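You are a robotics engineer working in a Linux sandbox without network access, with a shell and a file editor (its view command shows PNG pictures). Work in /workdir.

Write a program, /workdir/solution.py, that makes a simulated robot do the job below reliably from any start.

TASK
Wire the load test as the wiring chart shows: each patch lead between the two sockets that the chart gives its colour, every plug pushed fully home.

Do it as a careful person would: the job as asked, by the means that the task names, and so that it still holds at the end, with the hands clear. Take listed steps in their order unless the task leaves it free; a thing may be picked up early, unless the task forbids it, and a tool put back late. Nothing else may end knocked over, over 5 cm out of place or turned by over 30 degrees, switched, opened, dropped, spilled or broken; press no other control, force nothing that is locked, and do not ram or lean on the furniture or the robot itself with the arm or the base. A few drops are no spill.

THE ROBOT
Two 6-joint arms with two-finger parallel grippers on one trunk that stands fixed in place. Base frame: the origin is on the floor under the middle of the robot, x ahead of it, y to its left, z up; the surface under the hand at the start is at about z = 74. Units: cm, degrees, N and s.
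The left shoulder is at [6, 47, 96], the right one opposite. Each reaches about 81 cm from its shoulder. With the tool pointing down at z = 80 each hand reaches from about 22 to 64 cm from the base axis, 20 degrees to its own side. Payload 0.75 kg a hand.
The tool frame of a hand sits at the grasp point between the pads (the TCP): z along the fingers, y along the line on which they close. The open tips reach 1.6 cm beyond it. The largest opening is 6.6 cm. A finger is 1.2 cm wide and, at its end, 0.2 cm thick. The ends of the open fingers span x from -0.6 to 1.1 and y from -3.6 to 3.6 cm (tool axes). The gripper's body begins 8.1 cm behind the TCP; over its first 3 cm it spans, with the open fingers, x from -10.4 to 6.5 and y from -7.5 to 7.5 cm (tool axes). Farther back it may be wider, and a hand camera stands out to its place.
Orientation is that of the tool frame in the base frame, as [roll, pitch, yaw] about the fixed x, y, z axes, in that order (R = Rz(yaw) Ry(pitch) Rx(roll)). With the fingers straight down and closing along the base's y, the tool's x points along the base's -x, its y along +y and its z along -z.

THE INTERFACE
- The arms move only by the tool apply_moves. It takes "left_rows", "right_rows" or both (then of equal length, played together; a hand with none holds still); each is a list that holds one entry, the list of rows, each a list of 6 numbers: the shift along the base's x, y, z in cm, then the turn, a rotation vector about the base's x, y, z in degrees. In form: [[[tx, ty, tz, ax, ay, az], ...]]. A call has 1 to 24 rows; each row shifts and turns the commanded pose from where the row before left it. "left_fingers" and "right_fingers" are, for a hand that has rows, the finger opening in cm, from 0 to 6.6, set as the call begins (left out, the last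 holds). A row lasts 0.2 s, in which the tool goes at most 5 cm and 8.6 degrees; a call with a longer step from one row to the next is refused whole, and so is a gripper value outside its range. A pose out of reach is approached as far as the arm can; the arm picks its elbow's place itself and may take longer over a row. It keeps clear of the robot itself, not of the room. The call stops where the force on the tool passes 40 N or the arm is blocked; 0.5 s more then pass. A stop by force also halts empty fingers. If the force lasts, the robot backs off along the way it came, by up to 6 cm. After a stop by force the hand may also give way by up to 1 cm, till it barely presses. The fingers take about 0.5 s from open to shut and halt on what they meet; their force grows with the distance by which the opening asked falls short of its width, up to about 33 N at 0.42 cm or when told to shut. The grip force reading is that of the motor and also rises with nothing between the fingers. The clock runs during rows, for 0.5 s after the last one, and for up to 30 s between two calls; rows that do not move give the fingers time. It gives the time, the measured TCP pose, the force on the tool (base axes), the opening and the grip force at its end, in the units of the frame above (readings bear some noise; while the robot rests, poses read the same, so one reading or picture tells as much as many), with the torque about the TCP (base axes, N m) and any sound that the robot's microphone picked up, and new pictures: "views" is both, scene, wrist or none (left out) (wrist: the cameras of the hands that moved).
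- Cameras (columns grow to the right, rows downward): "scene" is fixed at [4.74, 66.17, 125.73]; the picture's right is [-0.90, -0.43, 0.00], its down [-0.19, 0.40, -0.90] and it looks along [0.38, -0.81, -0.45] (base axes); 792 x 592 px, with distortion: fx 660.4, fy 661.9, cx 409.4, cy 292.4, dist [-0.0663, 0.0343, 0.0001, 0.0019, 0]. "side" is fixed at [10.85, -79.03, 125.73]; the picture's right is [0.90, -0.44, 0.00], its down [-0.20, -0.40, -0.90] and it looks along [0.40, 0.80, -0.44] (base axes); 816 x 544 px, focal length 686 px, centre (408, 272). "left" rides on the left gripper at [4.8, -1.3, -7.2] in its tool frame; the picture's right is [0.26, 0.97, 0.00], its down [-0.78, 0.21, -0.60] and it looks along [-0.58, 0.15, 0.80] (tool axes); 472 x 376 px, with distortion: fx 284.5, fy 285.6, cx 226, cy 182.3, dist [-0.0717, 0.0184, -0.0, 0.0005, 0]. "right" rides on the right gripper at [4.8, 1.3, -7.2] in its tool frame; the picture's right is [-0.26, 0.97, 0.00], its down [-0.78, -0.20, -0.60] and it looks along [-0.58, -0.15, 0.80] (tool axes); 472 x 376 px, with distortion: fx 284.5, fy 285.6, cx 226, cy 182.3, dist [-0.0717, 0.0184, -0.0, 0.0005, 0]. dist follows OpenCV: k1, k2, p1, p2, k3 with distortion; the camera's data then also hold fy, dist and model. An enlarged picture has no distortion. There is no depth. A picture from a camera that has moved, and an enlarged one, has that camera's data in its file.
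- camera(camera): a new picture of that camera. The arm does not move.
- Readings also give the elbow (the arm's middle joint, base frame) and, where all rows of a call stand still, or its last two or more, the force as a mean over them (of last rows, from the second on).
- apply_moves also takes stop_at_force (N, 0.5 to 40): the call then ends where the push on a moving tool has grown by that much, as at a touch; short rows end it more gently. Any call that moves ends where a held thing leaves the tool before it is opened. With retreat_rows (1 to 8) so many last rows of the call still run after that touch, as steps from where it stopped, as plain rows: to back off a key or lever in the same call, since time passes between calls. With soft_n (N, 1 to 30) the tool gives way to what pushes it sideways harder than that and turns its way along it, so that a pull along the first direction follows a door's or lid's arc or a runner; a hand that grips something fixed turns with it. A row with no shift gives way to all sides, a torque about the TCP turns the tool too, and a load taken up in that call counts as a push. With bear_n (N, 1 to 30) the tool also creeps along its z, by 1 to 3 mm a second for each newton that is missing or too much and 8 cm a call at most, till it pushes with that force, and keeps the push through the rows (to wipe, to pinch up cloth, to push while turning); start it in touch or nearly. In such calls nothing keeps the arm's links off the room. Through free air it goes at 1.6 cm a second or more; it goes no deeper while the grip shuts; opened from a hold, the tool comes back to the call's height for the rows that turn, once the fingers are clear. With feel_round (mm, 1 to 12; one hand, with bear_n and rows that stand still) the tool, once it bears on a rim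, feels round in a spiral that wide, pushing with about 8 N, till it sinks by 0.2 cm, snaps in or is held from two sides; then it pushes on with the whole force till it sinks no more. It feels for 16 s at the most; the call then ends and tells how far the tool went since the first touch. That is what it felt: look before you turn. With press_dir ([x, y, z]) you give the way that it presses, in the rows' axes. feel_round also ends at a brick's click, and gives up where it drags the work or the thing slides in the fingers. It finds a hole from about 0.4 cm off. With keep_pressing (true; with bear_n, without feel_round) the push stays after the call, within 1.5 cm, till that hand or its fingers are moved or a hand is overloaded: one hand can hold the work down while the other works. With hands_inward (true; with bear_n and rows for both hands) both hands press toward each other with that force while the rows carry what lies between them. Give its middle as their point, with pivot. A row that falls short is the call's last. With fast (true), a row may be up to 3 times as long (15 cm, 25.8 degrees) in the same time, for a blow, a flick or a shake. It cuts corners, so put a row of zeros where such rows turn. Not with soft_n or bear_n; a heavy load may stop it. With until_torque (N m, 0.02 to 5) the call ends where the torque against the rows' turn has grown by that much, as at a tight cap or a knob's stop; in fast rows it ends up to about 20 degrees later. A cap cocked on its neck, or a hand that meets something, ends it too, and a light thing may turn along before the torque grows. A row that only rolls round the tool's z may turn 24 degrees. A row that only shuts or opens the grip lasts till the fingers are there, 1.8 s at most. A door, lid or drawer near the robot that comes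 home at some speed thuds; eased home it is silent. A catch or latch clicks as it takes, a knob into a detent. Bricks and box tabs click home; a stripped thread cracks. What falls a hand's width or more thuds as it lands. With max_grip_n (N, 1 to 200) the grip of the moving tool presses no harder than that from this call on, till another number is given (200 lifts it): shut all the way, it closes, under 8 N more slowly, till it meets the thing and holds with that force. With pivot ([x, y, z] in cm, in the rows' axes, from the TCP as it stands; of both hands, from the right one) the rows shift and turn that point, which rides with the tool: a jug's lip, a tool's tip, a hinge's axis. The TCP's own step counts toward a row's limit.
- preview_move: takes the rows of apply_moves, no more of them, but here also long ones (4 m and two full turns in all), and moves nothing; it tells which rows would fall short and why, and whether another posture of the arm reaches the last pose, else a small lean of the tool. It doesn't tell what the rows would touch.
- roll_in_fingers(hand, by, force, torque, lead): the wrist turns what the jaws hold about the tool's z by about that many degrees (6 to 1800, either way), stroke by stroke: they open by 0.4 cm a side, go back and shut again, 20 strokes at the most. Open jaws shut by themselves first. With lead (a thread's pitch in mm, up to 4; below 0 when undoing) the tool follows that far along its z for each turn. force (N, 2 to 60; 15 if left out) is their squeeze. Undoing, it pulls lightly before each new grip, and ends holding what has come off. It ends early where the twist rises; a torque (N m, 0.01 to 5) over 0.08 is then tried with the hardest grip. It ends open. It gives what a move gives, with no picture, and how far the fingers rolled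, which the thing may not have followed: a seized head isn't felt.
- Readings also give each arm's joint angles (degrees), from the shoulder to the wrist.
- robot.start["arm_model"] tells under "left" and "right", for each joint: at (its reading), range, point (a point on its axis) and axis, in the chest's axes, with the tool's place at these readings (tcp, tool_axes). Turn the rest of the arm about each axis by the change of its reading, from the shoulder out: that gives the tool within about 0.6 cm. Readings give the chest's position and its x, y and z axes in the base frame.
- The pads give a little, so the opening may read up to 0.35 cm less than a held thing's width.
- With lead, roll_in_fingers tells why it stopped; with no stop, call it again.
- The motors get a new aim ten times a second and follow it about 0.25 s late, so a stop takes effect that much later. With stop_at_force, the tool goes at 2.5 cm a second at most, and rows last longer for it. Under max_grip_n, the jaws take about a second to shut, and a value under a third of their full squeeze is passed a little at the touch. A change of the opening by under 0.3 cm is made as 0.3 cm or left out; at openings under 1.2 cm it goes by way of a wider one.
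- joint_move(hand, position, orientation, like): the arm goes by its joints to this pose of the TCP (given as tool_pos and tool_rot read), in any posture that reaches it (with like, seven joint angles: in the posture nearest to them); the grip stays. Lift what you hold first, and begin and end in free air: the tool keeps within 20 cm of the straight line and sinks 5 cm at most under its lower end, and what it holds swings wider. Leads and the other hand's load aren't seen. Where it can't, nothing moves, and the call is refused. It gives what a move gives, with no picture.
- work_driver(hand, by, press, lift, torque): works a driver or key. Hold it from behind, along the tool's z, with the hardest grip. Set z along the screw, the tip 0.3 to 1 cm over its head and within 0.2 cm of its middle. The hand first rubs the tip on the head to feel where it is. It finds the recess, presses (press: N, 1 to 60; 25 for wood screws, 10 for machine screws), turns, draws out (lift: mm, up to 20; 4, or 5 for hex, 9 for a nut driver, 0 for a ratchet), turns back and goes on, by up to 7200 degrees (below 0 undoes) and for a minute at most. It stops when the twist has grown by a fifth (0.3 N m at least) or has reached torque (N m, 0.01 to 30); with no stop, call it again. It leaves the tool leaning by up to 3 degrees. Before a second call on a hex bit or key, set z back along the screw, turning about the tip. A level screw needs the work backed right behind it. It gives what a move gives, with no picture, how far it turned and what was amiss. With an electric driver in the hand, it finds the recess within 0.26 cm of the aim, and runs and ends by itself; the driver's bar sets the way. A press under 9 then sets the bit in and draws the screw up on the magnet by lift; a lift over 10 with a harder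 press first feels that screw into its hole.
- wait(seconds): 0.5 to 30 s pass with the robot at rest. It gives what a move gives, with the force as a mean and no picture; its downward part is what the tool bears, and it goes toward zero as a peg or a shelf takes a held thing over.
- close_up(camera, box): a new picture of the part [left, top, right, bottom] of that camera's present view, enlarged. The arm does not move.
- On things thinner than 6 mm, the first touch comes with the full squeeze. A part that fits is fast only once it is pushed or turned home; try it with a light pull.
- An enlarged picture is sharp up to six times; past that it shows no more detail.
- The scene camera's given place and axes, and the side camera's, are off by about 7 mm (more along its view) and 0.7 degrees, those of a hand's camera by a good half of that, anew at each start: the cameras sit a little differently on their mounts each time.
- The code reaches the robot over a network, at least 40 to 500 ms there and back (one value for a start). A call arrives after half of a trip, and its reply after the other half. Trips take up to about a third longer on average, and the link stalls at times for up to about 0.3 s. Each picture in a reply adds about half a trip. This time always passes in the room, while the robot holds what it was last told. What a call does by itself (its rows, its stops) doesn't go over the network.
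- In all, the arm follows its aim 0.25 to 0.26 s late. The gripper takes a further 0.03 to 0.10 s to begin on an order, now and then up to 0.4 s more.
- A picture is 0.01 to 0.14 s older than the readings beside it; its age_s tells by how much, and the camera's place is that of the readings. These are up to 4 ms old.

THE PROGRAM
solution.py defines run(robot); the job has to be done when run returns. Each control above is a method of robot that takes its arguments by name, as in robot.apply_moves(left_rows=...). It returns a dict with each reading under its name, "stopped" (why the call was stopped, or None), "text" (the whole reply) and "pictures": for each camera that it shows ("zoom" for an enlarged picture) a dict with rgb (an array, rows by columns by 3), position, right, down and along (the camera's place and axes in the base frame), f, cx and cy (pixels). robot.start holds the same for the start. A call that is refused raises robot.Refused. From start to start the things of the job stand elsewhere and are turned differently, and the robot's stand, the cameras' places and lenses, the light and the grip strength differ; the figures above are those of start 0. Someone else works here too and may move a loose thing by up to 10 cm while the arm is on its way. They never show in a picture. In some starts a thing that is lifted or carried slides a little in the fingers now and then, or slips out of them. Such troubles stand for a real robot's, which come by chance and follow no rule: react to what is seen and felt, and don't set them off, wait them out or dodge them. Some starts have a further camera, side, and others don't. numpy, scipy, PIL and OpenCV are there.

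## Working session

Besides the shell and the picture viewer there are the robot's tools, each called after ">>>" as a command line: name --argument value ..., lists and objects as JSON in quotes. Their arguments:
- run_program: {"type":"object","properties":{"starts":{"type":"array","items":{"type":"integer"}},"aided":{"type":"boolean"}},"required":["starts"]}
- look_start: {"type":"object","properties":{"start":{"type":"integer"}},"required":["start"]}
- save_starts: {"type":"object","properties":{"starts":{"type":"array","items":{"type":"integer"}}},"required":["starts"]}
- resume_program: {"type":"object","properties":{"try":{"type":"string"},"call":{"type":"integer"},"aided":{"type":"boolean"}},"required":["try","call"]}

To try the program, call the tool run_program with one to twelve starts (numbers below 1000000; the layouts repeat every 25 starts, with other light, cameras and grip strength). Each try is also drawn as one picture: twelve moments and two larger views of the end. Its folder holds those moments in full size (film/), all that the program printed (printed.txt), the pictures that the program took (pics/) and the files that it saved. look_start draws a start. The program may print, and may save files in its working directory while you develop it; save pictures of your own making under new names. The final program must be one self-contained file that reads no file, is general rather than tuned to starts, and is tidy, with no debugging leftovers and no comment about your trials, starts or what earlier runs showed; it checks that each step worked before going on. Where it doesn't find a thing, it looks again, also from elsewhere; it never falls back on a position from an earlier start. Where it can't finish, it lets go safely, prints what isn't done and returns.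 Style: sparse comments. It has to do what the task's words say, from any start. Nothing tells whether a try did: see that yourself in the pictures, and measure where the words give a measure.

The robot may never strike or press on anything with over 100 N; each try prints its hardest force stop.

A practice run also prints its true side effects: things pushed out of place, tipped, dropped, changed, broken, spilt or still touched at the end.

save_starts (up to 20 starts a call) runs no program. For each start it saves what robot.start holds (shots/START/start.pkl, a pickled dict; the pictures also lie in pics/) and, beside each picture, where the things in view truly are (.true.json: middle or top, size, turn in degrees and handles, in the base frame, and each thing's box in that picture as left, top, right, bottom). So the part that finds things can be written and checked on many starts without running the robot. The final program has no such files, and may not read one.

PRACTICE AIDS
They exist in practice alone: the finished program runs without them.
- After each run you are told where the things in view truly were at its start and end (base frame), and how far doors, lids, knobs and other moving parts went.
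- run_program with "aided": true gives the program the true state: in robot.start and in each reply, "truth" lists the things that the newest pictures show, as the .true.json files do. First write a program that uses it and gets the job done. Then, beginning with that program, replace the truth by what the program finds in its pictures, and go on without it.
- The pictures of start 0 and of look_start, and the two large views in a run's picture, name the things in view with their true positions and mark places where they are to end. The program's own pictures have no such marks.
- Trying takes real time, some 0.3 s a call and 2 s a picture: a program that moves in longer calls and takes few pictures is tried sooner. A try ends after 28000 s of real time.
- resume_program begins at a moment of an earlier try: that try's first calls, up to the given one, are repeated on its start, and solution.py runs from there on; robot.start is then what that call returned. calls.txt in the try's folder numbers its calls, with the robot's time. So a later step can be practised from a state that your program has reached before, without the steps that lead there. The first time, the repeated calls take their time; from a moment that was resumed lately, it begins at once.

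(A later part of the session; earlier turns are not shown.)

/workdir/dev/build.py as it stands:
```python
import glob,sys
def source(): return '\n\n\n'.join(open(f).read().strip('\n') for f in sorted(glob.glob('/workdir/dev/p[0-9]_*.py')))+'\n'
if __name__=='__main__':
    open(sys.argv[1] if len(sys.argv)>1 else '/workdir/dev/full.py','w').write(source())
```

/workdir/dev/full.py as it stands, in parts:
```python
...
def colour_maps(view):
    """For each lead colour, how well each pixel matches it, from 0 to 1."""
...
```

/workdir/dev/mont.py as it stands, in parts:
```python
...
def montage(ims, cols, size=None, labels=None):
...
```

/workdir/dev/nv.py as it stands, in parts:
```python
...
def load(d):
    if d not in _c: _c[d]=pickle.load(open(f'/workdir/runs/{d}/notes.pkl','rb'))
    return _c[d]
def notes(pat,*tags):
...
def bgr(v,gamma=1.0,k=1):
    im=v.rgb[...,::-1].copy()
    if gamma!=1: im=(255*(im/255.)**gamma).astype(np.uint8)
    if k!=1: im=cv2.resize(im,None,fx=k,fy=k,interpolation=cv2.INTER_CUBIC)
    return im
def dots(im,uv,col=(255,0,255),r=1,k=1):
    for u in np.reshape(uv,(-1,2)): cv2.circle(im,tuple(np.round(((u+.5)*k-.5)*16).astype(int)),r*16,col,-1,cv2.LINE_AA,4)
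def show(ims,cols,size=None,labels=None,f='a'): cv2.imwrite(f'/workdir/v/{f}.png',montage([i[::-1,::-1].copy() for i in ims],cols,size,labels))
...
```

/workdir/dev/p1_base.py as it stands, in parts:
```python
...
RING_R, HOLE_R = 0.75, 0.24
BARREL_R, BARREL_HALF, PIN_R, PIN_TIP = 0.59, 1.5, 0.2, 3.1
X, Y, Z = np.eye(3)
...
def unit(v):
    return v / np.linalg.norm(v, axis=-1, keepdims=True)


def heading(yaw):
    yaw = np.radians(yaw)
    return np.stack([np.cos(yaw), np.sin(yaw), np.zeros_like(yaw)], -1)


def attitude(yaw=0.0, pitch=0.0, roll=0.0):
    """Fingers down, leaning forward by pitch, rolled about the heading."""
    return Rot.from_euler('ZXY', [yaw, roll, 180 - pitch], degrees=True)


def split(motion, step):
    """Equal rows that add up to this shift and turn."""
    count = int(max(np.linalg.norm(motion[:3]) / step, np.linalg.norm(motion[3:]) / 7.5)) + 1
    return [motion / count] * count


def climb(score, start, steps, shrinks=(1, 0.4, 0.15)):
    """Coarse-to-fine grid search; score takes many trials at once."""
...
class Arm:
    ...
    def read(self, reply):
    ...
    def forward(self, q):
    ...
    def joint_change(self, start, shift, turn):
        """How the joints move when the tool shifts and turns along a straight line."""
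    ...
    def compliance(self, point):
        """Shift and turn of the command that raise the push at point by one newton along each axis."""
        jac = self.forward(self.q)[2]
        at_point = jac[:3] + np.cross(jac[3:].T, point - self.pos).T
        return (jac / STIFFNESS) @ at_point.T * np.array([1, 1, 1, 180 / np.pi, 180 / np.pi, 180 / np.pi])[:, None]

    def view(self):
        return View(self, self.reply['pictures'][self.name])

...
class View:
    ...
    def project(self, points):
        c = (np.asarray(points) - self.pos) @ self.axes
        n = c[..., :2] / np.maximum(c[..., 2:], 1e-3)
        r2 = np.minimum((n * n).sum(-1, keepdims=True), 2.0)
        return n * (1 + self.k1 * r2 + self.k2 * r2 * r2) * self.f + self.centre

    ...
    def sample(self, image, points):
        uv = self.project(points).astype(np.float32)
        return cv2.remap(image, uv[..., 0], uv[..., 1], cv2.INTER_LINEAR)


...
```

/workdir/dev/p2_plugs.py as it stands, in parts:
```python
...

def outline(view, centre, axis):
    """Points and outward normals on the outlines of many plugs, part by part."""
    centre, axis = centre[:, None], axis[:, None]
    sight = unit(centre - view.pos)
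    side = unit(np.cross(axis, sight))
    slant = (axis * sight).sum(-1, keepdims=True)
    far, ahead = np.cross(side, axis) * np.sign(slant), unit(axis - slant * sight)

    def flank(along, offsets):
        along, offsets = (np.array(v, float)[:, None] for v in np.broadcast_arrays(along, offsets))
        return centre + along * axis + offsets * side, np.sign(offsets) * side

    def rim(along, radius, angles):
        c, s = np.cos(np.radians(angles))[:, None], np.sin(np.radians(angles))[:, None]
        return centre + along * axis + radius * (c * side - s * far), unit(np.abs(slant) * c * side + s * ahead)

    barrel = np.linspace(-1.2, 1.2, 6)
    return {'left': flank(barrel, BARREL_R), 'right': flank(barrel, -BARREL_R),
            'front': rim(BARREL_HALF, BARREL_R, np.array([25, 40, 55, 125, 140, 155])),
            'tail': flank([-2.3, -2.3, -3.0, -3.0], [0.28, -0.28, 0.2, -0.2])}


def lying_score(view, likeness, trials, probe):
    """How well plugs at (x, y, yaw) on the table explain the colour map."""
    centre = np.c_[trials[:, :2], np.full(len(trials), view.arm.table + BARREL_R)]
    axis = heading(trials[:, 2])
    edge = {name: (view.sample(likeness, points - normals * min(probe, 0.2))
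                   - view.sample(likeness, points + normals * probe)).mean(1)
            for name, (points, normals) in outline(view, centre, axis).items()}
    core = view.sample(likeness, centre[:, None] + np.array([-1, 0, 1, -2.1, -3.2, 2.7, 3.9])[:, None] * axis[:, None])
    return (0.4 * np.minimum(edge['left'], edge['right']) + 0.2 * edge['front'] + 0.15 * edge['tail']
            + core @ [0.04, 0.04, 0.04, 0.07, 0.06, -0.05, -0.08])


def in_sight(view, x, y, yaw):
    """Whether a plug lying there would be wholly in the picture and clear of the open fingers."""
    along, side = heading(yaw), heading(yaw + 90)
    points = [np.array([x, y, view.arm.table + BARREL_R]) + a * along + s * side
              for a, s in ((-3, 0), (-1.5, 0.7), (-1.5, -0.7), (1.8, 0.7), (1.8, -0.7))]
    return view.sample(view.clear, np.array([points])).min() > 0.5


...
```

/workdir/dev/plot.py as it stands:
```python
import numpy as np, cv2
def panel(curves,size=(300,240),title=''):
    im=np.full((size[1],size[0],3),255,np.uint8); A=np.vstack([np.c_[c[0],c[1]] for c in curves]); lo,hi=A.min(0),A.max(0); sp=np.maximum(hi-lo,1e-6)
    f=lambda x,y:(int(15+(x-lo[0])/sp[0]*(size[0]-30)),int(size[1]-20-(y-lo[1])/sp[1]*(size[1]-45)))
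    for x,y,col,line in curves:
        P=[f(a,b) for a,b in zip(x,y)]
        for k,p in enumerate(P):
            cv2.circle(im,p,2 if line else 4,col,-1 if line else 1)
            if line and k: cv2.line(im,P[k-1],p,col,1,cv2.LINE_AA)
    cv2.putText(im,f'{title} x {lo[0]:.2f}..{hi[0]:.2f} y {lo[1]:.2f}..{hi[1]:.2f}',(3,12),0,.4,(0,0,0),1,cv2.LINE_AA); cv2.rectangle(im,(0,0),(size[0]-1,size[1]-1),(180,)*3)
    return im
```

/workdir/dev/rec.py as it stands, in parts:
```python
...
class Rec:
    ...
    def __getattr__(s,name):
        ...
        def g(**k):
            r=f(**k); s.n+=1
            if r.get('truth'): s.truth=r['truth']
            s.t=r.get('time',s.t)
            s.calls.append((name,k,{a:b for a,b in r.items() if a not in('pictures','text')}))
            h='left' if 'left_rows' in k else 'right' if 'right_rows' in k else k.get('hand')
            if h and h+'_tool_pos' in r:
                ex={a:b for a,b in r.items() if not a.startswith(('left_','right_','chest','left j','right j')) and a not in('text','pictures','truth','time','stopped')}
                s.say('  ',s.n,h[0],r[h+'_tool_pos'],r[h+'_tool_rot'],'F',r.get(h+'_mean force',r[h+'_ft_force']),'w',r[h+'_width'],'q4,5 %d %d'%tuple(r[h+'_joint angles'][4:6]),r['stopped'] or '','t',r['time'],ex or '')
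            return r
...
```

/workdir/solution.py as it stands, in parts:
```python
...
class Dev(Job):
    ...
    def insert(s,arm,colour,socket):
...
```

View /workdir/v/a.png

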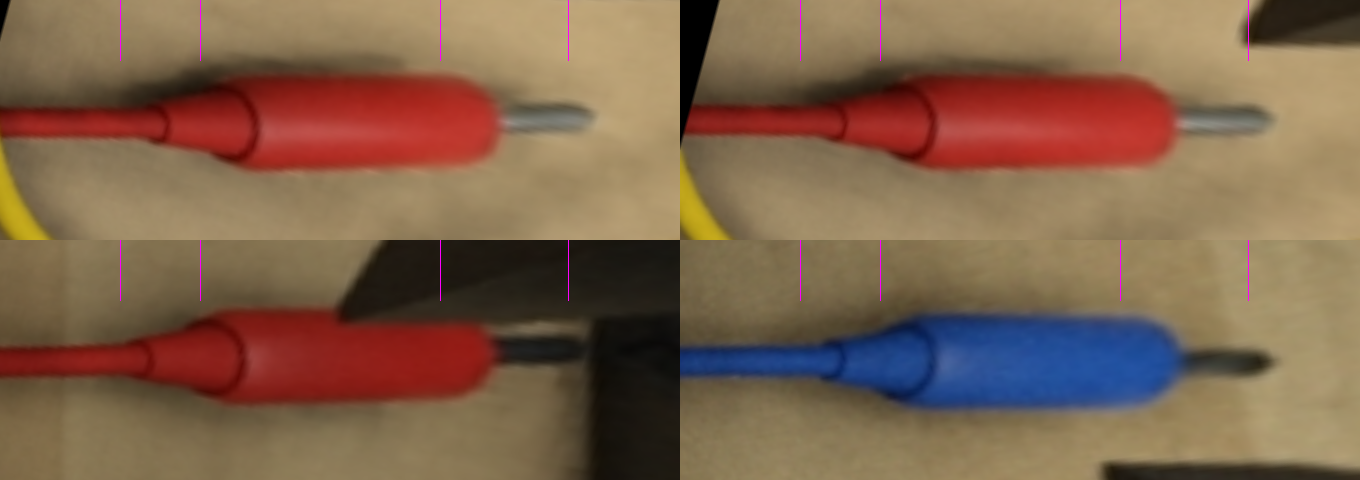

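```bash
cd /workdir; python3 - <<'E'
s=open('dev/p2_plugs.py').read()
old=s[s.index("def outline("):s.index("def lying_score(")]
new='''def outline(view, centre, axis, parts):
    """Points and outward normals on the outlines of many plugs.

    Each row of parts gives a place along the axis, the radius there, and the angle round the rim
    from the left flank (0) over the far side (90) to the right flank (180).
    """
    centre, axis = centre[:, None], axis[:, None]
    along, radius, angle = np.array(parts, float).T[..., None]
    sight = unit(centre + along * axis - view.pos)
    side, slant = unit(np.cross(axis, sight)), (axis * sight).sum(-1, keepdims=True)
    far, ahead = np.cross(side, axis) * np.sign(slant), unit(axis - slant * sight)
    c, s = np.cos(np.radians(angle)), np.sin(np.radians(angle))
    return centre + along * axis + radius * (c * side - s * far), unit((np.abs(slant) + 0.01) * c * side + s * ahead)


'''
s=s.replace(old,new)
old=s[s.index("    edge = {name:"):s.index("def in_sight(")]
new='''    points, normals = outline(view, centre, axis, LYING_OUTLINE)
    edge = view.sample(likeness, points - normals * min(probe, 0.2)) - view.sample(likeness, points + normals * probe)
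    left, right, front, tail = edge.reshape(len(trials), 4, -1).mean(2).T
    core = view.sample(likeness, centre[:, None] + np.array([-1, 0, 1, -2.1, -3.2, 2.7, 3.9])[:, None] * axis[:, None])
    return 0.4 * np.minimum(left, right) + 0.2 * front + 0.15 * tail + core @ [0.04, 0.04, 0.04, 0.07, 0.06, -0.05, -0.08]


'''
s=s.replace(old,new)
s='''LYING_OUTLINE = ([(a, BARREL_R, angle) for angle in (0, 180) for a in np.linspace(-1.2, 1.2, 6)]
                 + [(SHOULDER, BARREL_R, angle) for angle in (25, 40, 55, 125, 140, 155)]
                 + [(a, r, angle) for a, r in ((-2.0, 0.33), (-2.4, 0.26), (-3.0, 0.2)) for angle in (0, 180)])


'''+s
open('dev/p2_plugs.py','w').write(s)
s=open('dev/p1_base.py').read()
s=s.replace("BARREL_R, BARREL_HALF, PIN_R, PIN_TIP = 0.59, 1.5, 0.2, 3.1","BARREL_R, PIN_R = 0.59, 0.2\nSHOULDER, PIN_ROOT, PIN_TIP = 1.33, 1.5, 3.1")
open('dev/p1_base.py','w').write(s)
E
cat > dev/p3_held.py <<'E'
HELD_OUTLINE = np.array(
    [(a, BARREL_R, 0) for a in np.linspace(-1.2, 1.2, 9)] + [(a, BARREL_R, 180) for a in (-1.2, -1.0, -0.8, -0.6)]
    + [(SHOULDER, BARREL_R, angle) for angle in range(20, 135, 12)]
    + [(a, r, angle) for a, r in ((-1.5, 0.49), (-2.4, 0.26)) for angle in (-15, -30, 195, 210)]
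    + [(a, 0.4 + 0.155 * (a + 1.5), angle) for a in (-1.95, -2.15, -2.35) for angle in (0, 180)]
    + [(a, PIN_R, angle) for a in (2.35, 2.6, 2.85) for angle in (0, 180)]
    + [(2.9, PIN_R, angle) for angle in (35, 60, 90, 120, 145)])


def tones(view, blur):
    """Brightness and two hues on a scale on which equal steps are about equally telling."""
    r, g, b = np.log(cv2.GaussianBlur(view.rgb.astype(np.float32), (0, 0), blur) + 12).transpose(2, 0, 1)
    return np.dstack([(r + g + b) / 3, 1.5 * (r - g), 0.75 * (r + g) - 1.5 * b])


def find_edges(view, image, points, normals, reach):
    """How far along its normal the strongest edge lies from each point, and how strong it is."""
    offsets = np.linspace(-1.4 * reach, 1.4 * reach, 29)
    profile = view.sample(image, points[:, None] + normals[:, None] * offsets[:, None]).reshape(len(points), 29, -1)
    slope = np.linalg.norm(profile[:, 6:] - profile[:, :-6], axis=2)
    peak = slope.argmax(1)[:, None]
    weight = np.maximum(slope - 0.6 * slope.max(1, keepdims=True), 0) * (np.abs(np.arange(23) - peak) < 6) + 1e-9
    return weight @ offsets[3:-3] / weight.sum(1), slope.max(1)


def find_held(view, pitch):
    """Middle and axis of the plug in the fingers, and the share of its outline that was seen."""
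    frame = view.rot * attitude(0, pitch).inv()
    nominal = view.tcp + frame.apply([0.4, 0, -1.4])
    ways = np.array([frame.apply(X), frame.apply(Y), unit(nominal - view.pos)])
    parts = HELD_OUTLINE * [1, 1, view.arm.side] + [0, 0, 90 - 90 * view.arm.side]
    spread = np.array([0.8, 0.12, 0.5, 1.5, 7])

    def pose(p):
        return nominal + p[:, :3] @ ways, frame.apply(unit(np.c_[np.ones(len(p)), np.tan(np.radians(p[:, 3:]))]))

    def score(trials, shrink):
        points, normals = outline(view, *pose(trials), parts)
        probe = normals * (0.025 + 0.035 * shrink)
        step = np.linalg.norm(view.sample(soft, points + probe) - view.sample(soft, points - probe), axis=2)
        return (step / (step + 0.15)).mean(1) - 0.004 * ((trials / spread) ** 2).sum(1)

    soft, sharp = tones(view, 1.8), tones(view, 1.2)
    trials = np.array(list(product(np.arange(-1.4, 1.5, 0.1), np.linspace(-0.18, 0.18, 7), [-0.5, 0, 0.5, 1], [0], range(-16, 17, 4))))
    values = score(trials, 1)
    starts = [trials[np.where(trials[:, 2] == depth, values, -1).argmax()] for depth in np.unique(trials[:, 2])]
    p = max((climb(score, start, [0.07, 0.03, 0.15, 1, 2], (1, 0.4)) for start in starts), key=lambda fit: fit[1])[0]
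    for reach in (0.07, 0.05):
        points, normals = (a[0] for a in outline(view, *pose(p[None]), parts))
        offset, strength = find_edges(view, sharp, points, normals, reach)
        target, weight = view.project(points + normals * offset[:, None]), strength / (strength + 0.1)
        across = unit(view.project(points + normals * 0.01) - view.project(points))

        def misfit(p):
            miss = ((view.project(outline(view, *pose(p[None]), parts)[0][0]) - target) * across).sum(1)
            return np.r_[miss * weight * 1000 / view.f[0], p / spread]

        fit = least_squares(misfit, p, loss='cauchy', x_scale=spread)
        p = fit.x
    centre, axis = pose(p[None])
    return centre[0], axis[0], np.mean((np.abs(fit.fun[:-5]) < 1.5) & (strength > 0.05))


def find_hole(view, socket, reach=1.3):
    """Middle of the socket's ring on the panel's plane, its apparent size, and the share of it that was seen."""
    angles = np.radians(np.arange(0, 360, 6))
    spokes = np.c_[0 * angles, np.cos(angles), np.sin(angles)]
    level = tones(view, 1.2)[..., 0].copy()

    def fall(centres, radius, probe):
        inner, outer = (view.sample(level, centres[:, None] + spokes * (radius + d)) for d in (-probe, probe))
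        return np.tanh((inner - outer) / 0.4)

    steps = np.arange(-reach, reach + 0.01, 0.05)
    centres = socket + np.array(list(product([0], steps, steps)))
    votes = np.maximum(fall(centres, RING_R, 0.08), 0).mean(1) + 0.5 * np.maximum(-fall(centres, HOLE_R, 0.08), 0).mean(1)
    centre, size = centres[votes.argmax()], 1.0
    radii, normals = np.repeat([RING_R, HOLE_R], len(spokes)), np.tile(spokes, (2, 1))
    for window in (0.09, 0.06):
        offset = find_edges(view, level, centre + normals * size * radii[:, None], normals, window)[0]
        clear = np.r_[fall(centre[None], size * RING_R, 0.08)[0], -fall(centre[None], size * HOLE_R, 0.08)[0]] > 0.6
        points = centre + normals * (size * radii + offset)[:, None]

        def misfit(p):
            miss = np.linalg.norm(points[:, 1:] - p[:2], axis=1) - p[2] * radii - p[3] * (radii < RING_R)
            return np.r_[miss[clear] / 0.012, (p[2] - 1) / 0.03, p[3] / 0.02]

        fit = least_squares(misfit, np.r_[centre[1:], size, 0], loss='cauchy')
        centre, size = np.r_[socket[0], fit.x[:2]], fit.x[2]
    return centre, size, (np.abs(fit.fun[:-2]) < 2).sum() / len(radii), fit.x[3]
E
python3 dev/build.py; cat > /tmp/th.py <<'E'
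import sys; sys.path.insert(0,'/workdir/dev')
from nv import *
import time
pat=sys.argv[1]; R=[]
pitch=25
for n in notes(pat):
    if n['tag']=='wire': pitch=n['posture'][0]
    if n['tag'] not in('far','near') or np.linalg.norm(n['c']-n['hole'])>7: continue
    v=n['view']; t=time.time(); c,a,q=find_held(v,pitch); S=n['sockets'][n['socket']]; h,size,qh,dr=find_hole(v,S)
    ta=unit(np.array([1,np.tan(np.radians(n['yaw']+90)),np.tan(np.radians(n['tilt']-90))])); tt=n['hole']-(n['c']+2.3*ta)
    tip=c+PIN_TIP*a; h2=v.pos+(h-v.pos)/size
    R.append(dict(id=n['id'],tag=n['tag'],arm=v.arm.name[0],col=n['colour'],q=q,qh=qh,size=size,dr=dr,e1=h-tip-tt,e2=h2-tip-tt,ea=np.degrees(a-ta)[1:],c=c,a=a,h=h,v=v,t=time.time()-t,tt=tt,rel=c-v.tcp))
for key in sorted({(r['id'].split('#')[0],r['arm']) for r in R}):
    M=[r for r in R if (r['id'].split('#')[0],r['arm'])==key and r['tag']=='near']
    f=lambda k:np.array([r[k] for r in M]); md=lambda x:(np.median(x,0),np.percentile(np.abs(x-np.median(x,0)),80,axis=0))
    print(key,len(M),'plane',*md(f('e1')),'size',*md(f('e2')),'ang',*md(f('ea')),'dr %.3f'%np.median(f('dr')))
print('t',np.mean([r['t'] for r in R]),'q',np.percentile([r['q'] for r in R],[0,5,20,50]),'qh',np.percentile([r['qh'] for r in R if r['tag']=='near'],[0,5,20,50]))
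R.sort(key=lambda r:r['q']); ims=[]; lab=[]
for r in R[:12]:
    v=r['v']; im=bgr(v,.6); parts=HELD_OUTLINE*[1,1,v.arm.side]+[0,0,90-90*v.arm.side]
    dots(im,v.project(outline(v,r['c'][None],r['a'][None],parts)[0][0])); A=np.arange(0,6.28,.3); dots(im,v.project(r['h']+r['size']*.75*np.c_[0*A,np.cos(A),np.sin(A)]),(0,255,0))
    u=int(np.clip(v.project(r['c'])[0]-130,0,212)); ims.append(im[:,u:u+260]); lab.append(f"{r['id'][3:]} q{r['q']:.2f} h{r['qh']:.2f} z{r['e1'][2]:.2f}")
show(ims,6,None,lab)
E
python3 -W ignore /tmp/th.py '015*'
```

```text
('015s1', 'l') 10 plane [-0.09 -0.02  0.03] [0.11 0.06 0.06] size [-0.85 -0.11  0.44] [0.1  0.07 0.08] ang [-0.74 -0.09] [0.85 0.45] dr -0.022
('015s1', 'r') 7 plane [-0.25  0.04  0.1 ] [0.04 0.01 0.07] size [-1.05  0.13  0.51] [0.09 0.04 0.08] ang [-0.42 -0.35] [0.23 0.27] dr -0.027
('015s2', 'l') 4 plane [-0.22  0.    0.08] [0.05 0.05 0.07] size [-0.95 -0.02  0.47] [0.09 0.06 0.12] ang [ 0.15 -0.95] [0.51 0.56] dr -0.020
('015s2', 'r') 7 plane [-0.14  0.02  0.02] [0.1  0.04 0.03] size [-1.21  0.15  0.53] [0.08 0.05 0.04] ang [ 0.  -0.6] [0.58 0.6 ] dr -0.031
('015s3', 'l') 9 plane [-0.06 -0.02 -0.02] [0.04 0.04 0.08] size [-0.9  -0.08  0.43] [0.11 0.06 0.08] ang [-0.61  0.64] [0.35 0.68] dr -0.019
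('015s3', 'r') 15 plane [-0.06 -0.04 -0.02] [0.07 0.08 0.04] size [-1.01  0.07  0.54] [0.07 0.09 0.05] ang [0.19 0.58] [1.4  0.82] dr -0.026
('015s7', 'l') 7 plane [-0.12  0.    0.02] [0.06 0.05 0.1 ] size [-0.91 -0.09  0.39] [0.09 0.07 0.11] ang [ 0.52 -0.32] [0.24 0.33] dr -0.025
('015s7', 'r') 11 plane [-0.27 -0.    0.08] [0.1  0.02 0.07] size [-1.2   0.1   0.58] [0.08 0.07 0.1 ] ang [0.57 0.19] [0.44 0.49] dr -0.030
t 1.4128955226195485 q [0.65 0.72 0.77 0.85] qh [0.46 0.53 0.66 0.78]
```

View /workdir/v/a.png

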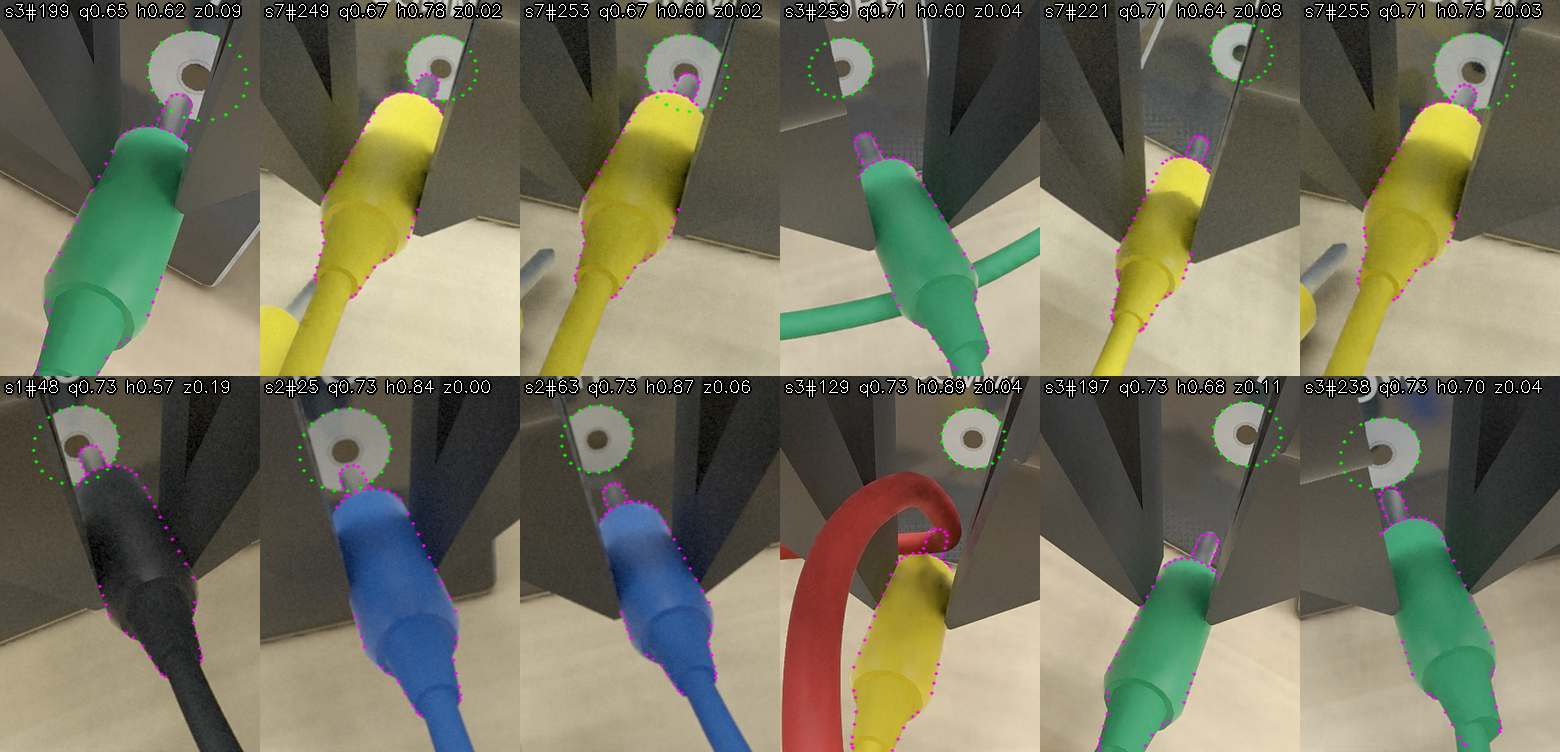

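```bash
cd /workdir; sed -i "s/ex={a:b for a,b in r.items() if not a.startswith(('left_','right_','chest','left j','right j'))/ex={a:b for a,b in r.items() if not a.startswith(('left_','right_','chest','left j','right j','stop'))/; s/r\['stopped'\] or ''/(r['stopped'] or '')[11:70]/" dev/rec.py; python3 - <<'E'
import sys; sys.path.insert(0,'/workdir/dev')
from nv import *
import collections
for s in (1,2,3,7):
    N=notes(f'015_start{s}'); C=pickle.load(open(f'runs/015_start{s}/calls.pkl','rb'))
    print(s,[(n['load'],n['heard'] and 's') for n in N if n['tag']=='pushed'])
    for i,n in enumerate(N):
        if n['tag']=='pushed' and (not n['heard'] or C[n['n']-1][2]['stopped']):
            c=N[i-1]; h=c['view'].arm.name; print(' ',n['id'],c['colour'],c['socket'],h,'contact',c['c'],c['yaw'],c['tilt'],'home',N[i+1]['c'])
            for k in range(c['n']-2,n['n']+1):
                r=C[k][2]
                if h+'_tool_pos' in r: print('     ',r[h+'_tool_pos'],r[h+'_tool_rot'],r.get(h+'_mean force',r[h+'_ft_force']),(r['stopped'] or '')[30:75],r.get('heard',''))
E
```

```text
1 [(19, 's'), (15, 's'), (23, 's'), (19, 's'), (15, 's'), (15, 's'), (23, 's'), (19, 's')]
2 [(19, 's'), (23, 's'), (23, 's'), (15, 's'), (19, 's'), (19, 's'), (19, 's'), (19, 's'), (15, 's')]
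  015s2#145 yellow 4 left contact [50.3 -1.4 78. ] -90.0 91 home [50.8 -1.5 78. ]
      [50.14, 0.12, 79.08] [-159.1, 14.4, -167.5] [-10.91, 5.48, 0.18]  
      [50.43, -0.0, 79.08] [-159.9, 13.9, -167.8] [-23.53, 12.63, 4.83]  
      [50.81, -0.12, 78.94] [-160.0, 13.6, -167.8] [-29.66, 15.18, 6.16]  
      [51.45, -0.04, 78.88] [-160.1, 13.6, -167.6] [-34.01, 16.02, 6.11] the force on the tool passed its limit at 40  snap
      [51.22, -0.03, 78.95] [-161.3, 12.8, -167.9] [1.73, 17.36, 6.11]  
3 [(19, 's'), (19, 's'), (19, 's'), (11, 's'), (23, 's'), (15, 's'), (15, 's'), (11, 's'), (19, 's'), (23, None)]
  015s3#267 green 7 right contact [50.3 -4.6 78.1] -91.0 88 home [50.  -4.5 77.9]
      [49.33, -4.37, 79.78] [175.7, 22.9, 175.7] [-12.51, -6.46, 1.23]  
      [49.6, -4.33, 79.67] [176.1, 22.5, 176.0] [-19.43, -8.6, 3.63]  
      [49.78, -4.3, 79.54] [176.7, 22.0, 176.1] [-30.87, -16.7, 9.16]  
      [50.41, -4.34, 79.39] [176.7, 21.9, 175.8] [-32.8, -15.38, 6.16]  
      [50.43, -4.23, 79.37] [177.3, 21.6, 176.3] [5.1, 6.2, 3.6]  the force on the tool passed its limit at 40 
      [49.94, -4.05, 79.3] [177.6, 21.1, 176.2] [15.14, -5.25, 4.79]  
7 [(23, 's'), (15, 's'), (23, 's'), (15, 's'), (15, 's'), (19, 's'), (15, 's'), (23, None), (19, 's')]
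  015s7#229 yellow 4 left contact [50.2 -1.4 78.1] -89.0 87 home [50.1 -1.5 77.9]
      [48.67, -1.31, 79.89] [-158.7, 20.0, -173.0] [-11.91, 6.11, 1.34]  
      [49.0, -1.39, 79.77] [-159.1, 19.6, -173.1] [-18.13, 8.86, 3.01]  
      [49.39, -1.46, 79.54] [-159.4, 19.3, -173.1] [-27.97, 15.21, 6.52]  
      [50.08, -1.5, 79.34] [-159.7, 19.1, -173.0] [-31.67, 14.75, 5.47]  
      [50.45, -1.56, 79.33] [-159.7, 19.2, -173.1] [4.2, -4.8, 3.1] the force on the tool passed its limit at 40  
      [49.88, -1.65, 79.22] [-160.6, 18.5, -173.5] [7.27, 15.05, 2.4]  the arm was blocked; the commanded pose is n 
```

```bash
cd /workdir; cat > /tmp/tp.py <<'E'
import sys; sys.path.insert(0,'/workdir/dev')
from nv import *
rows=[]
for d in sorted(glob.glob('runs/'+sys.argv[1])):
    d=d[5:]; N=notes(d); C=pickle.load(open(f'runs/{d}/calls.pkl','rb'))
    for i,n in enumerate(N):
        if n['tag']=='pushed':
            c=N[i-1]; b=N[i-2]; a=c['view'].arm; h=a.name; s=a.side
            P=lambda k:(np.array(C[k][2][h+'_tool_pos']),Rot.from_euler('xyz',C[k][2][h+'_tool_rot'],degrees=True),np.array(C[k][2].get(h+'_mean force',C[k][2][h+'_ft_force'])))
            p0,p1,p2=P(b['n']-2),P(c['n']-2),P(n['n']-1)
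            m=np.array([1,s,1]); w=np.array([s,1,s])
            Cx=a.compliance(a.pos+a.rot.apply([0,0,1.4])+2.5*X)[:,0]
            rows.append((c['hole'][1]*s,n['load'],c['tilt'],b['c'][1:]-b['hole'][1:],(p1[0]-p0[0])*m,(p2[0]-p1[0])*m,(p2[1]*p1[1].inv()).as_rotvec(degrees=True)*w,(p2[2]-p0[2])*m,Cx[:3]*m*10))
rows.sort(key=lambda r:r[0])
np.set_printoptions(formatter={'float':lambda x:'%5.2f'%x if abs(x)<10 else '%5.0f'%x})
for r in rows[::2]: print('%5.1f'%r[0],*r[1:])
print(*[np.mean([r[k] for r in rows],0) for k in range(1,9)])
E
python3 /tmp/tp.py '015*'
```

```text
 -1.4 19 91 [-0.10  0.00] [ 1.82  0.01  0.03] [ 1.31 -0.16 -0.20] [ 0.78  0.99  0.14] [  -27  9.19  4.59] [ 3.71  2.81  0.65]
  0.2 11 90 [-0.00  0.00] [ 1.72 -0.00  0.05] [ 0.66  0.03  0.03] [ 0.13  0.32  0.08] [  -11  0.95  1.78] [ 3.56  2.70  0.63]
  4.2 11 91 [ 0.00 -0.10] [ 1.97 -0.06  0.05] [ 0.64 -0.05 -0.02] [-0.20  0.19  0.62] [  -12  1.61  1.05] [ 3.10  2.47  0.66]
  5.2 15 90 [ 0.10 -0.10] [ 1.77  0.08  0.10] [ 0.73 -0.05 -0.01] [ 0.56  0.48  0.06] [  -21  5.67  4.31] [ 3.05  2.43  0.65]
  5.8 15 90 [ 0.00 -0.10] [ 1.81  0.01  0.11] [ 0.71 -0.09 -0.04] [ 0.19  0.30  0.28] [  -18  3.54  3.02] [ 2.91  2.33  0.66]
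  9.7 19 91 [ 0.10 -0.10] [ 1.31 -0.07  0.01] [ 1.15 -0.14 -0.04] [-0.10  0.09  0.46] [  -21  1.74  1.79] [ 2.43  1.96  0.66]
 10.2 23 92 [-0.10  0.00] [ 1.42 -0.15 -0.08] [ 1.28 -0.13  0.02] [-0.18 -0.11  0.32] [  -27  2.75  2.98] [ 2.42  1.96  0.65]
 10.3 19 86 [ 0.00  0.00] [ 1.36  0.10  0.13] [ 1.11 -0.08 -0.24] [-0.08  0.30  0.66] [  -23  4.13  3.43] [ 2.50  2.01  0.64]
 14.6 15 90 [ 0.00  0.00] [ 1.68 -0.03  0.03] [ 0.94 -0.08 -0.09] [-0.00  0.10 -0.10] [  -15 -0.30  1.38] [ 2.00  1.64  0.65]
 14.7 15 89 [ 0.10 -0.10] [ 1.40 -0.05  0.11] [ 1.12 -0.03 -0.04] [-0.28 -0.30  0.37] [  -13 -1.23  0.91] [ 2.04  1.69  0.65]
 15.4 15 90 [-0.00  0.10] [ 1.26  0.07 -0.04] [ 1.13  0.04 -0.02] [-0.16 -0.41  0.12] [  -11 -1.92  0.80] [ 1.99  1.62  0.65]
 16.8 19 88 [ 0.00 -0.10] [ 1.34  0.05  0.13] [ 1.12 -0.12 -0.18] [-0.03  0.20  0.10] [  -18 -0.34  1.59] [ 1.84  1.47  0.66]
 19.7 19 90 [ 0.00  0.00] [ 1.16 -0.05 -0.01] [ 1.13 -0.05  0.00] [-0.45 -0.22  0.10] [  -17 -1.02 -0.41] [ 1.63  1.30  0.66]
 21.0 23 91 [ 0.00 -0.10] [ 1.29 -0.04  0.06] [ 1.30 -0.07  0.02] [-0.37 -0.02  0.14] [  -20 -0.85  0.76] [ 1.51  1.17  0.65]
 21.2 19 90 [ 0.00  0.00] [ 1.31 -0.10  0.05] [ 1.17 -0.01  0.00] [-0.18 -0.03  0.03] [  -16 -0.86 -1.04] [ 1.52  1.14  0.67]
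 21.8 23 88 [ 0.00  0.00] [ 1.60  0.03  0.08] [ 0.99 -0.04 -0.11] [-0.17  0.31  0.32] [  -23  0.56  1.88] [ 1.54  1.18  0.66]
 25.4 23 88 [-0.10  0.00] [ 1.30 -0.12  0.04] [ 1.19 -0.07  0.01] [-0.27 -0.41 -0.11] [  -15 -2.04 -2.79] [ 1.31  0.91  0.67]
 26.8 23 88 [ 0.10  0.00] [ 1.34 -0.06  0.04] [ 0.94 -0.10 -0.14] [-0.28  0.40  0.48] [  -27  1.86  3.76] [ 1.25  0.84  0.69]
18.333333333333332 89.63888888888889 [ 0.01 -0.02] [ 1.49  0.02  0.04] [ 1.06 -0.06 -0.07] [ 0.01  0.13  0.19] [  -16 -0.06  1.44] [ 2.21  1.73  0.65]
```

```bash
cd /workdir; cat > /tmp/tk.py <<'E'
import sys; sys.path.insert(0,'/workdir/dev')
from nv import *
from plot import panel
D=[]
for d in sorted(glob.glob('runs/'+sys.argv[1])):
    d=d[5:]; N=notes(d); C=pickle.load(open(f'runs/{d}/calls.pkl','rb'))
    for i,n in enumerate(N):
        if n['tag']=='pushed':
            c=N[i-1]; b=N[i-2]; a=c['view'].arm; h=a.name; J=a.forward(a.q)[2]
            P=lambda k:(np.array(C[k][2][h+'_tool_pos']),Rot.from_euler('xyz',C[k][2][h+'_tool_rot'],degrees=True),np.r_[C[k][2].get(h+'_mean force',C[k][2][h+'_ft_force']),100*np.array(C[k][2][h+'_wrist_torque'])])
            p0=P(b['n']-2); cmd=np.zeros(6)
            for k in range(b['n'],n['n']):
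                if C[k][0]!='apply_moves' or C[k][2]['stopped']: continue
                cmd+=np.sum(C[k][1][h+'_rows'][0],0); p=P(k)
                lead=np.r_[cmd[:3]-(p[0]-p0[0]),np.radians(cmd[3:])-(p[1]*p0[1].inv()).as_rotvec()]
                D.append(np.r_[np.degrees(np.linalg.solve(J,lead)),-J.T@(p[2]-p0[2])/100,a.side,int(d[9:]),c['hole'][1]*a.side,p[2][:3]-p0[2][:3],lead[:3]])
D=np.array(D); ims=[]
for j in range(6):
    x,y=D[:,j],D[:,6+j]; k=x@y/(x@x); print(j,'K %.2f'%k,'res %.2f of %.2f'%(np.std(y-k*x),np.sqrt(np.mean(y*y))))
    ims.append(panel([(x[m],y[m],col,False) for m,col in((D[:,14]<8,(0,0,255)),(D[:,14]>=8,(255,0,0)))],title=str(j)))
for j in range(3): ims.append(panel([(D[m,18+j],D[m,15+j],col,False) for m,col in((D[:,14]<8,(0,0,255)),(D[:,14]>=8,(255,0,0)))],title='xyz'[j]))
cv2.imwrite('v/a.png',montage(ims,5))
E
python3 /tmp/tk.py '015*'
```

```text
0 K 1.32 res 0.29 of 4.21
1 K 1.56 res 0.67 of 1.31
2 K 1.90 res 1.75 of 3.59
3 K 0.79 res 0.27 of 1.27
4 K 1.41 res 0.50 of 1.51
5 K 0.07 res 0.06 of 0.08
```

View /workdir/v/a.png

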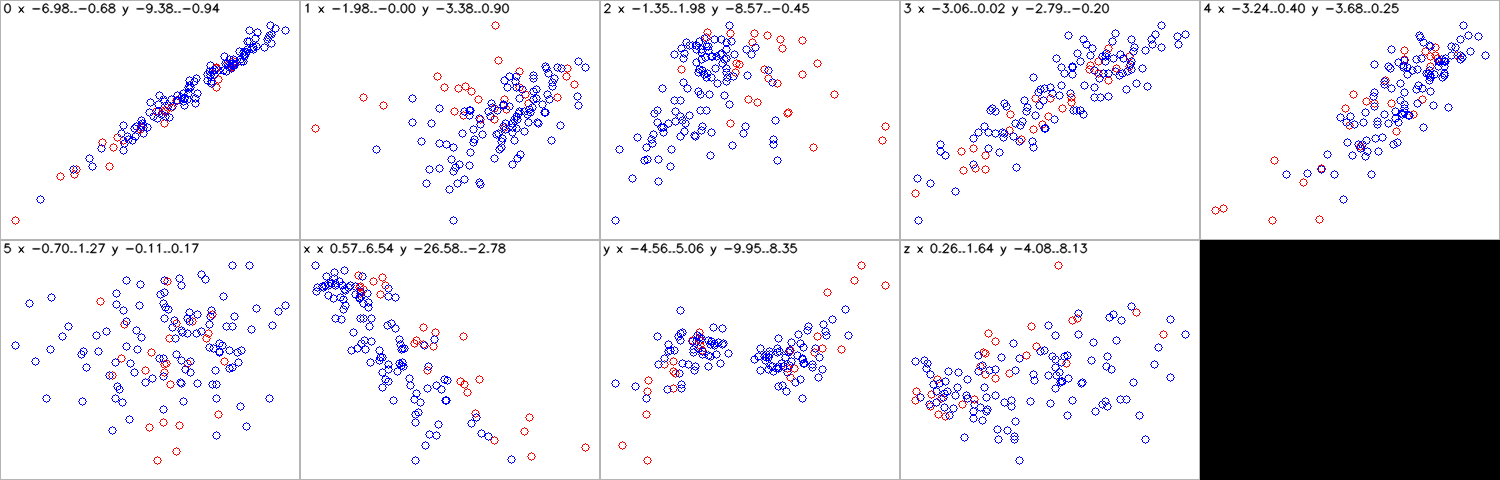

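```bash
cd /workdir; python3 - <<'E'
s=open('/tmp/tk.py').read()
s=s.replace("D.append(np.r_[np.degrees(np.linalg.solve(J,lead)),-J.T@","qq=np.radians(C[k][2][h+'_joint angles'])[JOINTS]; J=a.forward(qq)[2]; dq=a.joint_change(qq,lead[:3],(Rot.from_rotvec(np.radians(cmd[3:]))*p0[1]*p[1].inv()).as_rotvec())\n                D.append(np.r_[np.degrees(dq),-J.T@")
open('/tmp/tk.py','w').write(s)
E
python3 /tmp/tk.py '015*'
```

```text
0 K 1.34 res 0.28 of 4.21
1 K 2.62 res 0.56 of 1.32
2 K 4.41 res 1.41 of 3.57
3 K 0.90 res 0.31 of 1.28
4 K 1.75 res 0.57 of 1.57
5 K 0.07 res 0.06 of 0.08
```

```bash
cd /workdir; cat > /tmp/tt.py <<'E'
import sys; sys.path.insert(0,'/workdir/dev')
from nv import *
R=[];ims=[];lab=[]
for n in notes(sys.argv[1],'touch'):
    v=n['view']; p=n['plug']; m=colour_maps(v)[n['colour']]
    best,val=climb(lambda t,s:lying_score(v,m,t,.12+.15*s),p[1:],[.25,.25,4])
    d=np.r_[best[:2],0]-v.tcp; e=v.tcp-n['place']; a,b=heading(p[3]),heading(p[3]+90)
    R.append([e@a,e@b*v.arm.side,e[2],(best[:2]-p[1:3])@a[:2],(best[:2]-p[1:3])@b[:2]*v.arm.side,val,n['colour']=='black'])
    if e[2]>.55 and abs(p[3])<90: im=bgr(v,.7); ims.append(im[20:260,90:390]); lab.append(n['id'][3:]+' %.1f'%e[2])
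R=np.array(R); ok=R[:,2]<.55
print(len(R),ok.sum()); print('tcp-place along,lat,z | refit along,lat, score'); print(np.percentile(R[ok,:6],[2,10,50,90,98],axis=0))
show(ims,5,None,lab)
E
python3 /tmp/tt.py '015*'
```

```text
58 45
tcp-place along,lat,z | refit along,lat, score
[[-0.12 -0.37 -0.13 -0.11 -0.14  0.55]
 [-0.07 -0.26 -0.06  0.04 -0.06  0.66]
 [ 0.06 -0.03  0.09  0.21  0.04  1.  ]
 [ 0.28  0.27  0.35  0.58  0.27  1.  ]
 [ 0.44  0.39  0.43  0.83  0.52  1.  ]]
```

View /workdir/v/a.png

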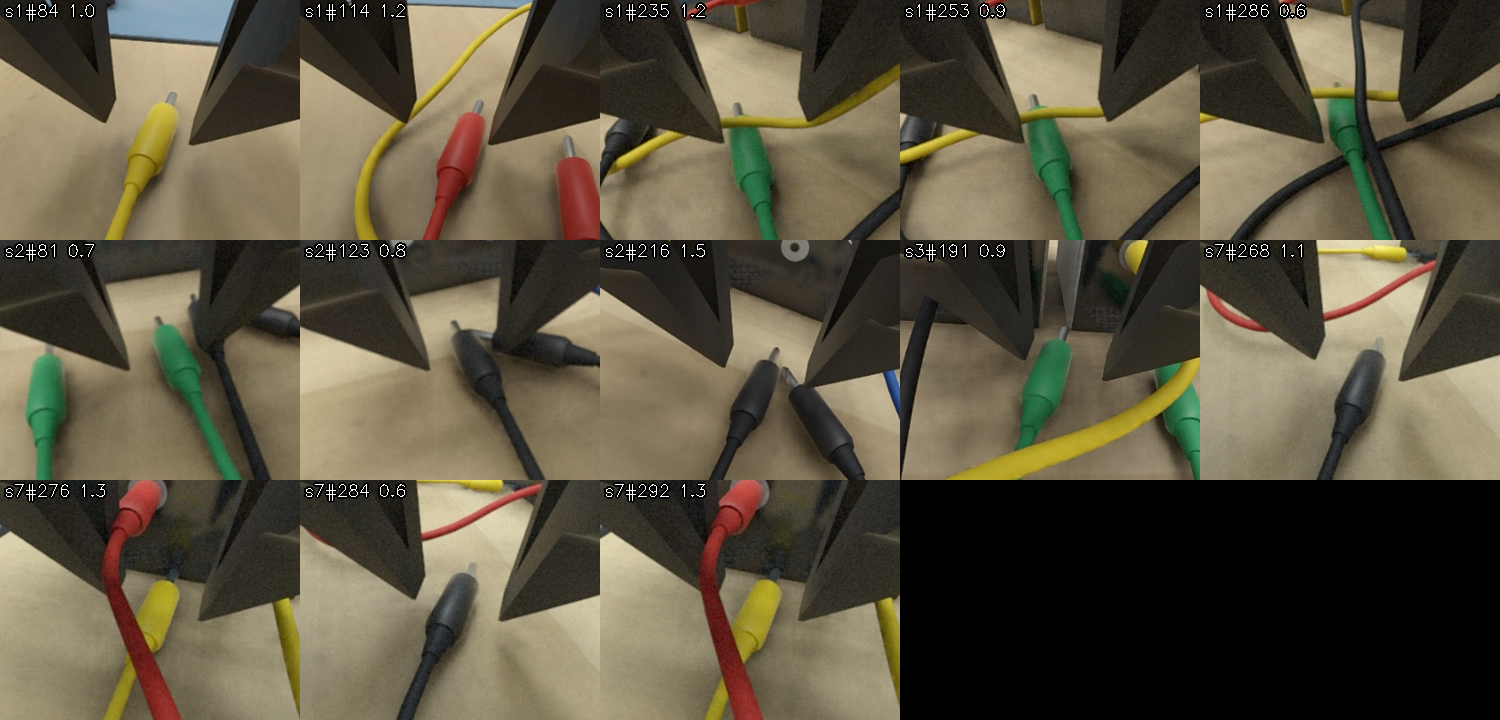

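```bash
cd /workdir; python3 - <<'E'
import sys; sys.path.insert(0,'/workdir/dev')
from nv import *
for s in (1,2,3,7):
    N=notes(f'015_start{s}'); C=pickle.load(open(f'runs/015_start{s}/calls.pkl','rb')); out=[]
    for i,n in enumerate(N):
        if n['tag']=='pushed' and n['heard']:
            h=N[i+1]; seq=[h['c'][0]]
            for m in N[i+2:]:
                for t in m['truth']:
                    if t['name']==h['colour']+' patch plug' and np.linalg.norm(np.array(t['centre'])-h['c'])<1.5 and t['centre'][0]!=seq[-1]: seq.append(t['centre'][0])
            v=h['view']; c,a,q=find_held(v,25); ho,size,qh,_=find_hole(v,h['sockets'][h['socket']],.5); d=c+PIN_TIP*a-ho
            out.append('%s d%.2f q%.1f h%.1f'%('>'.join('%.1f'%x for x in seq),d[0],q,qh))
    print(s,' | '.join(out))
E
```

```text
1 50.9 d1.79 q0.8 h0.2 | 50.9 d1.70 q0.8 h0.2 | 50.9 d1.52 q0.8 h0.1 | 50.9 d1.52 q0.8 h0.1 | 50.9 d1.73 q0.6 h0.2 | 50.9 d1.75 q0.7 h0.1 | 50.9 d1.75 q0.8 h0.2 | 50.9 d1.63 q0.6 h0.2
2 50.9 d1.66 q0.7 h0.2 | 50.9 d1.50 q0.8 h0.2 | 50.9 d1.48 q0.8 h0.2 | 50.9 d1.51 q0.8 h0.2 | 50.8>50.7 d1.67 q0.6 h0.2 | 50.9 d1.69 q0.8 h0.2 | 50.9 d1.77 q0.7 h0.2 | 50.9 d1.65 q0.8 h0.2 | 50.9 d1.85 q0.7 h0.2
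3 50.9 d1.52 q0.5 h0.2 | 50.9 d1.64 q0.6 h0.2 | 50.9 d1.83 q0.6 h0.2 | 50.9>50.8 d1.78 q0.7 h0.2 | 50.8 d1.48 q0.6 h0.1 | 50.9 d1.52 q0.6 h0.3 | 50.9 d1.52 q0.5 h0.1 | 50.9 d1.63 q0.6 h0.2 | 50.9 d1.58 q0.6 h0.2
7 50.9 d1.77 q0.6 h0.2 | 50.9 d1.73 q0.7 h0.2 | 50.9 d1.61 q0.7 h0.2 | 50.9 d1.51 q0.6 h0.2 | 50.9 d1.91 q0.6 h0.2 | 50.9 d1.73 q0.6 h0.2 | 50.9 d1.62 q0.8 h0.1 | 50.9 d1.51 q0.8 h0.2
```

```bash
cd /workdir; python3 dev/nv.py '015*' chart,chartzoom 4 400
```

```text
(no output)
```

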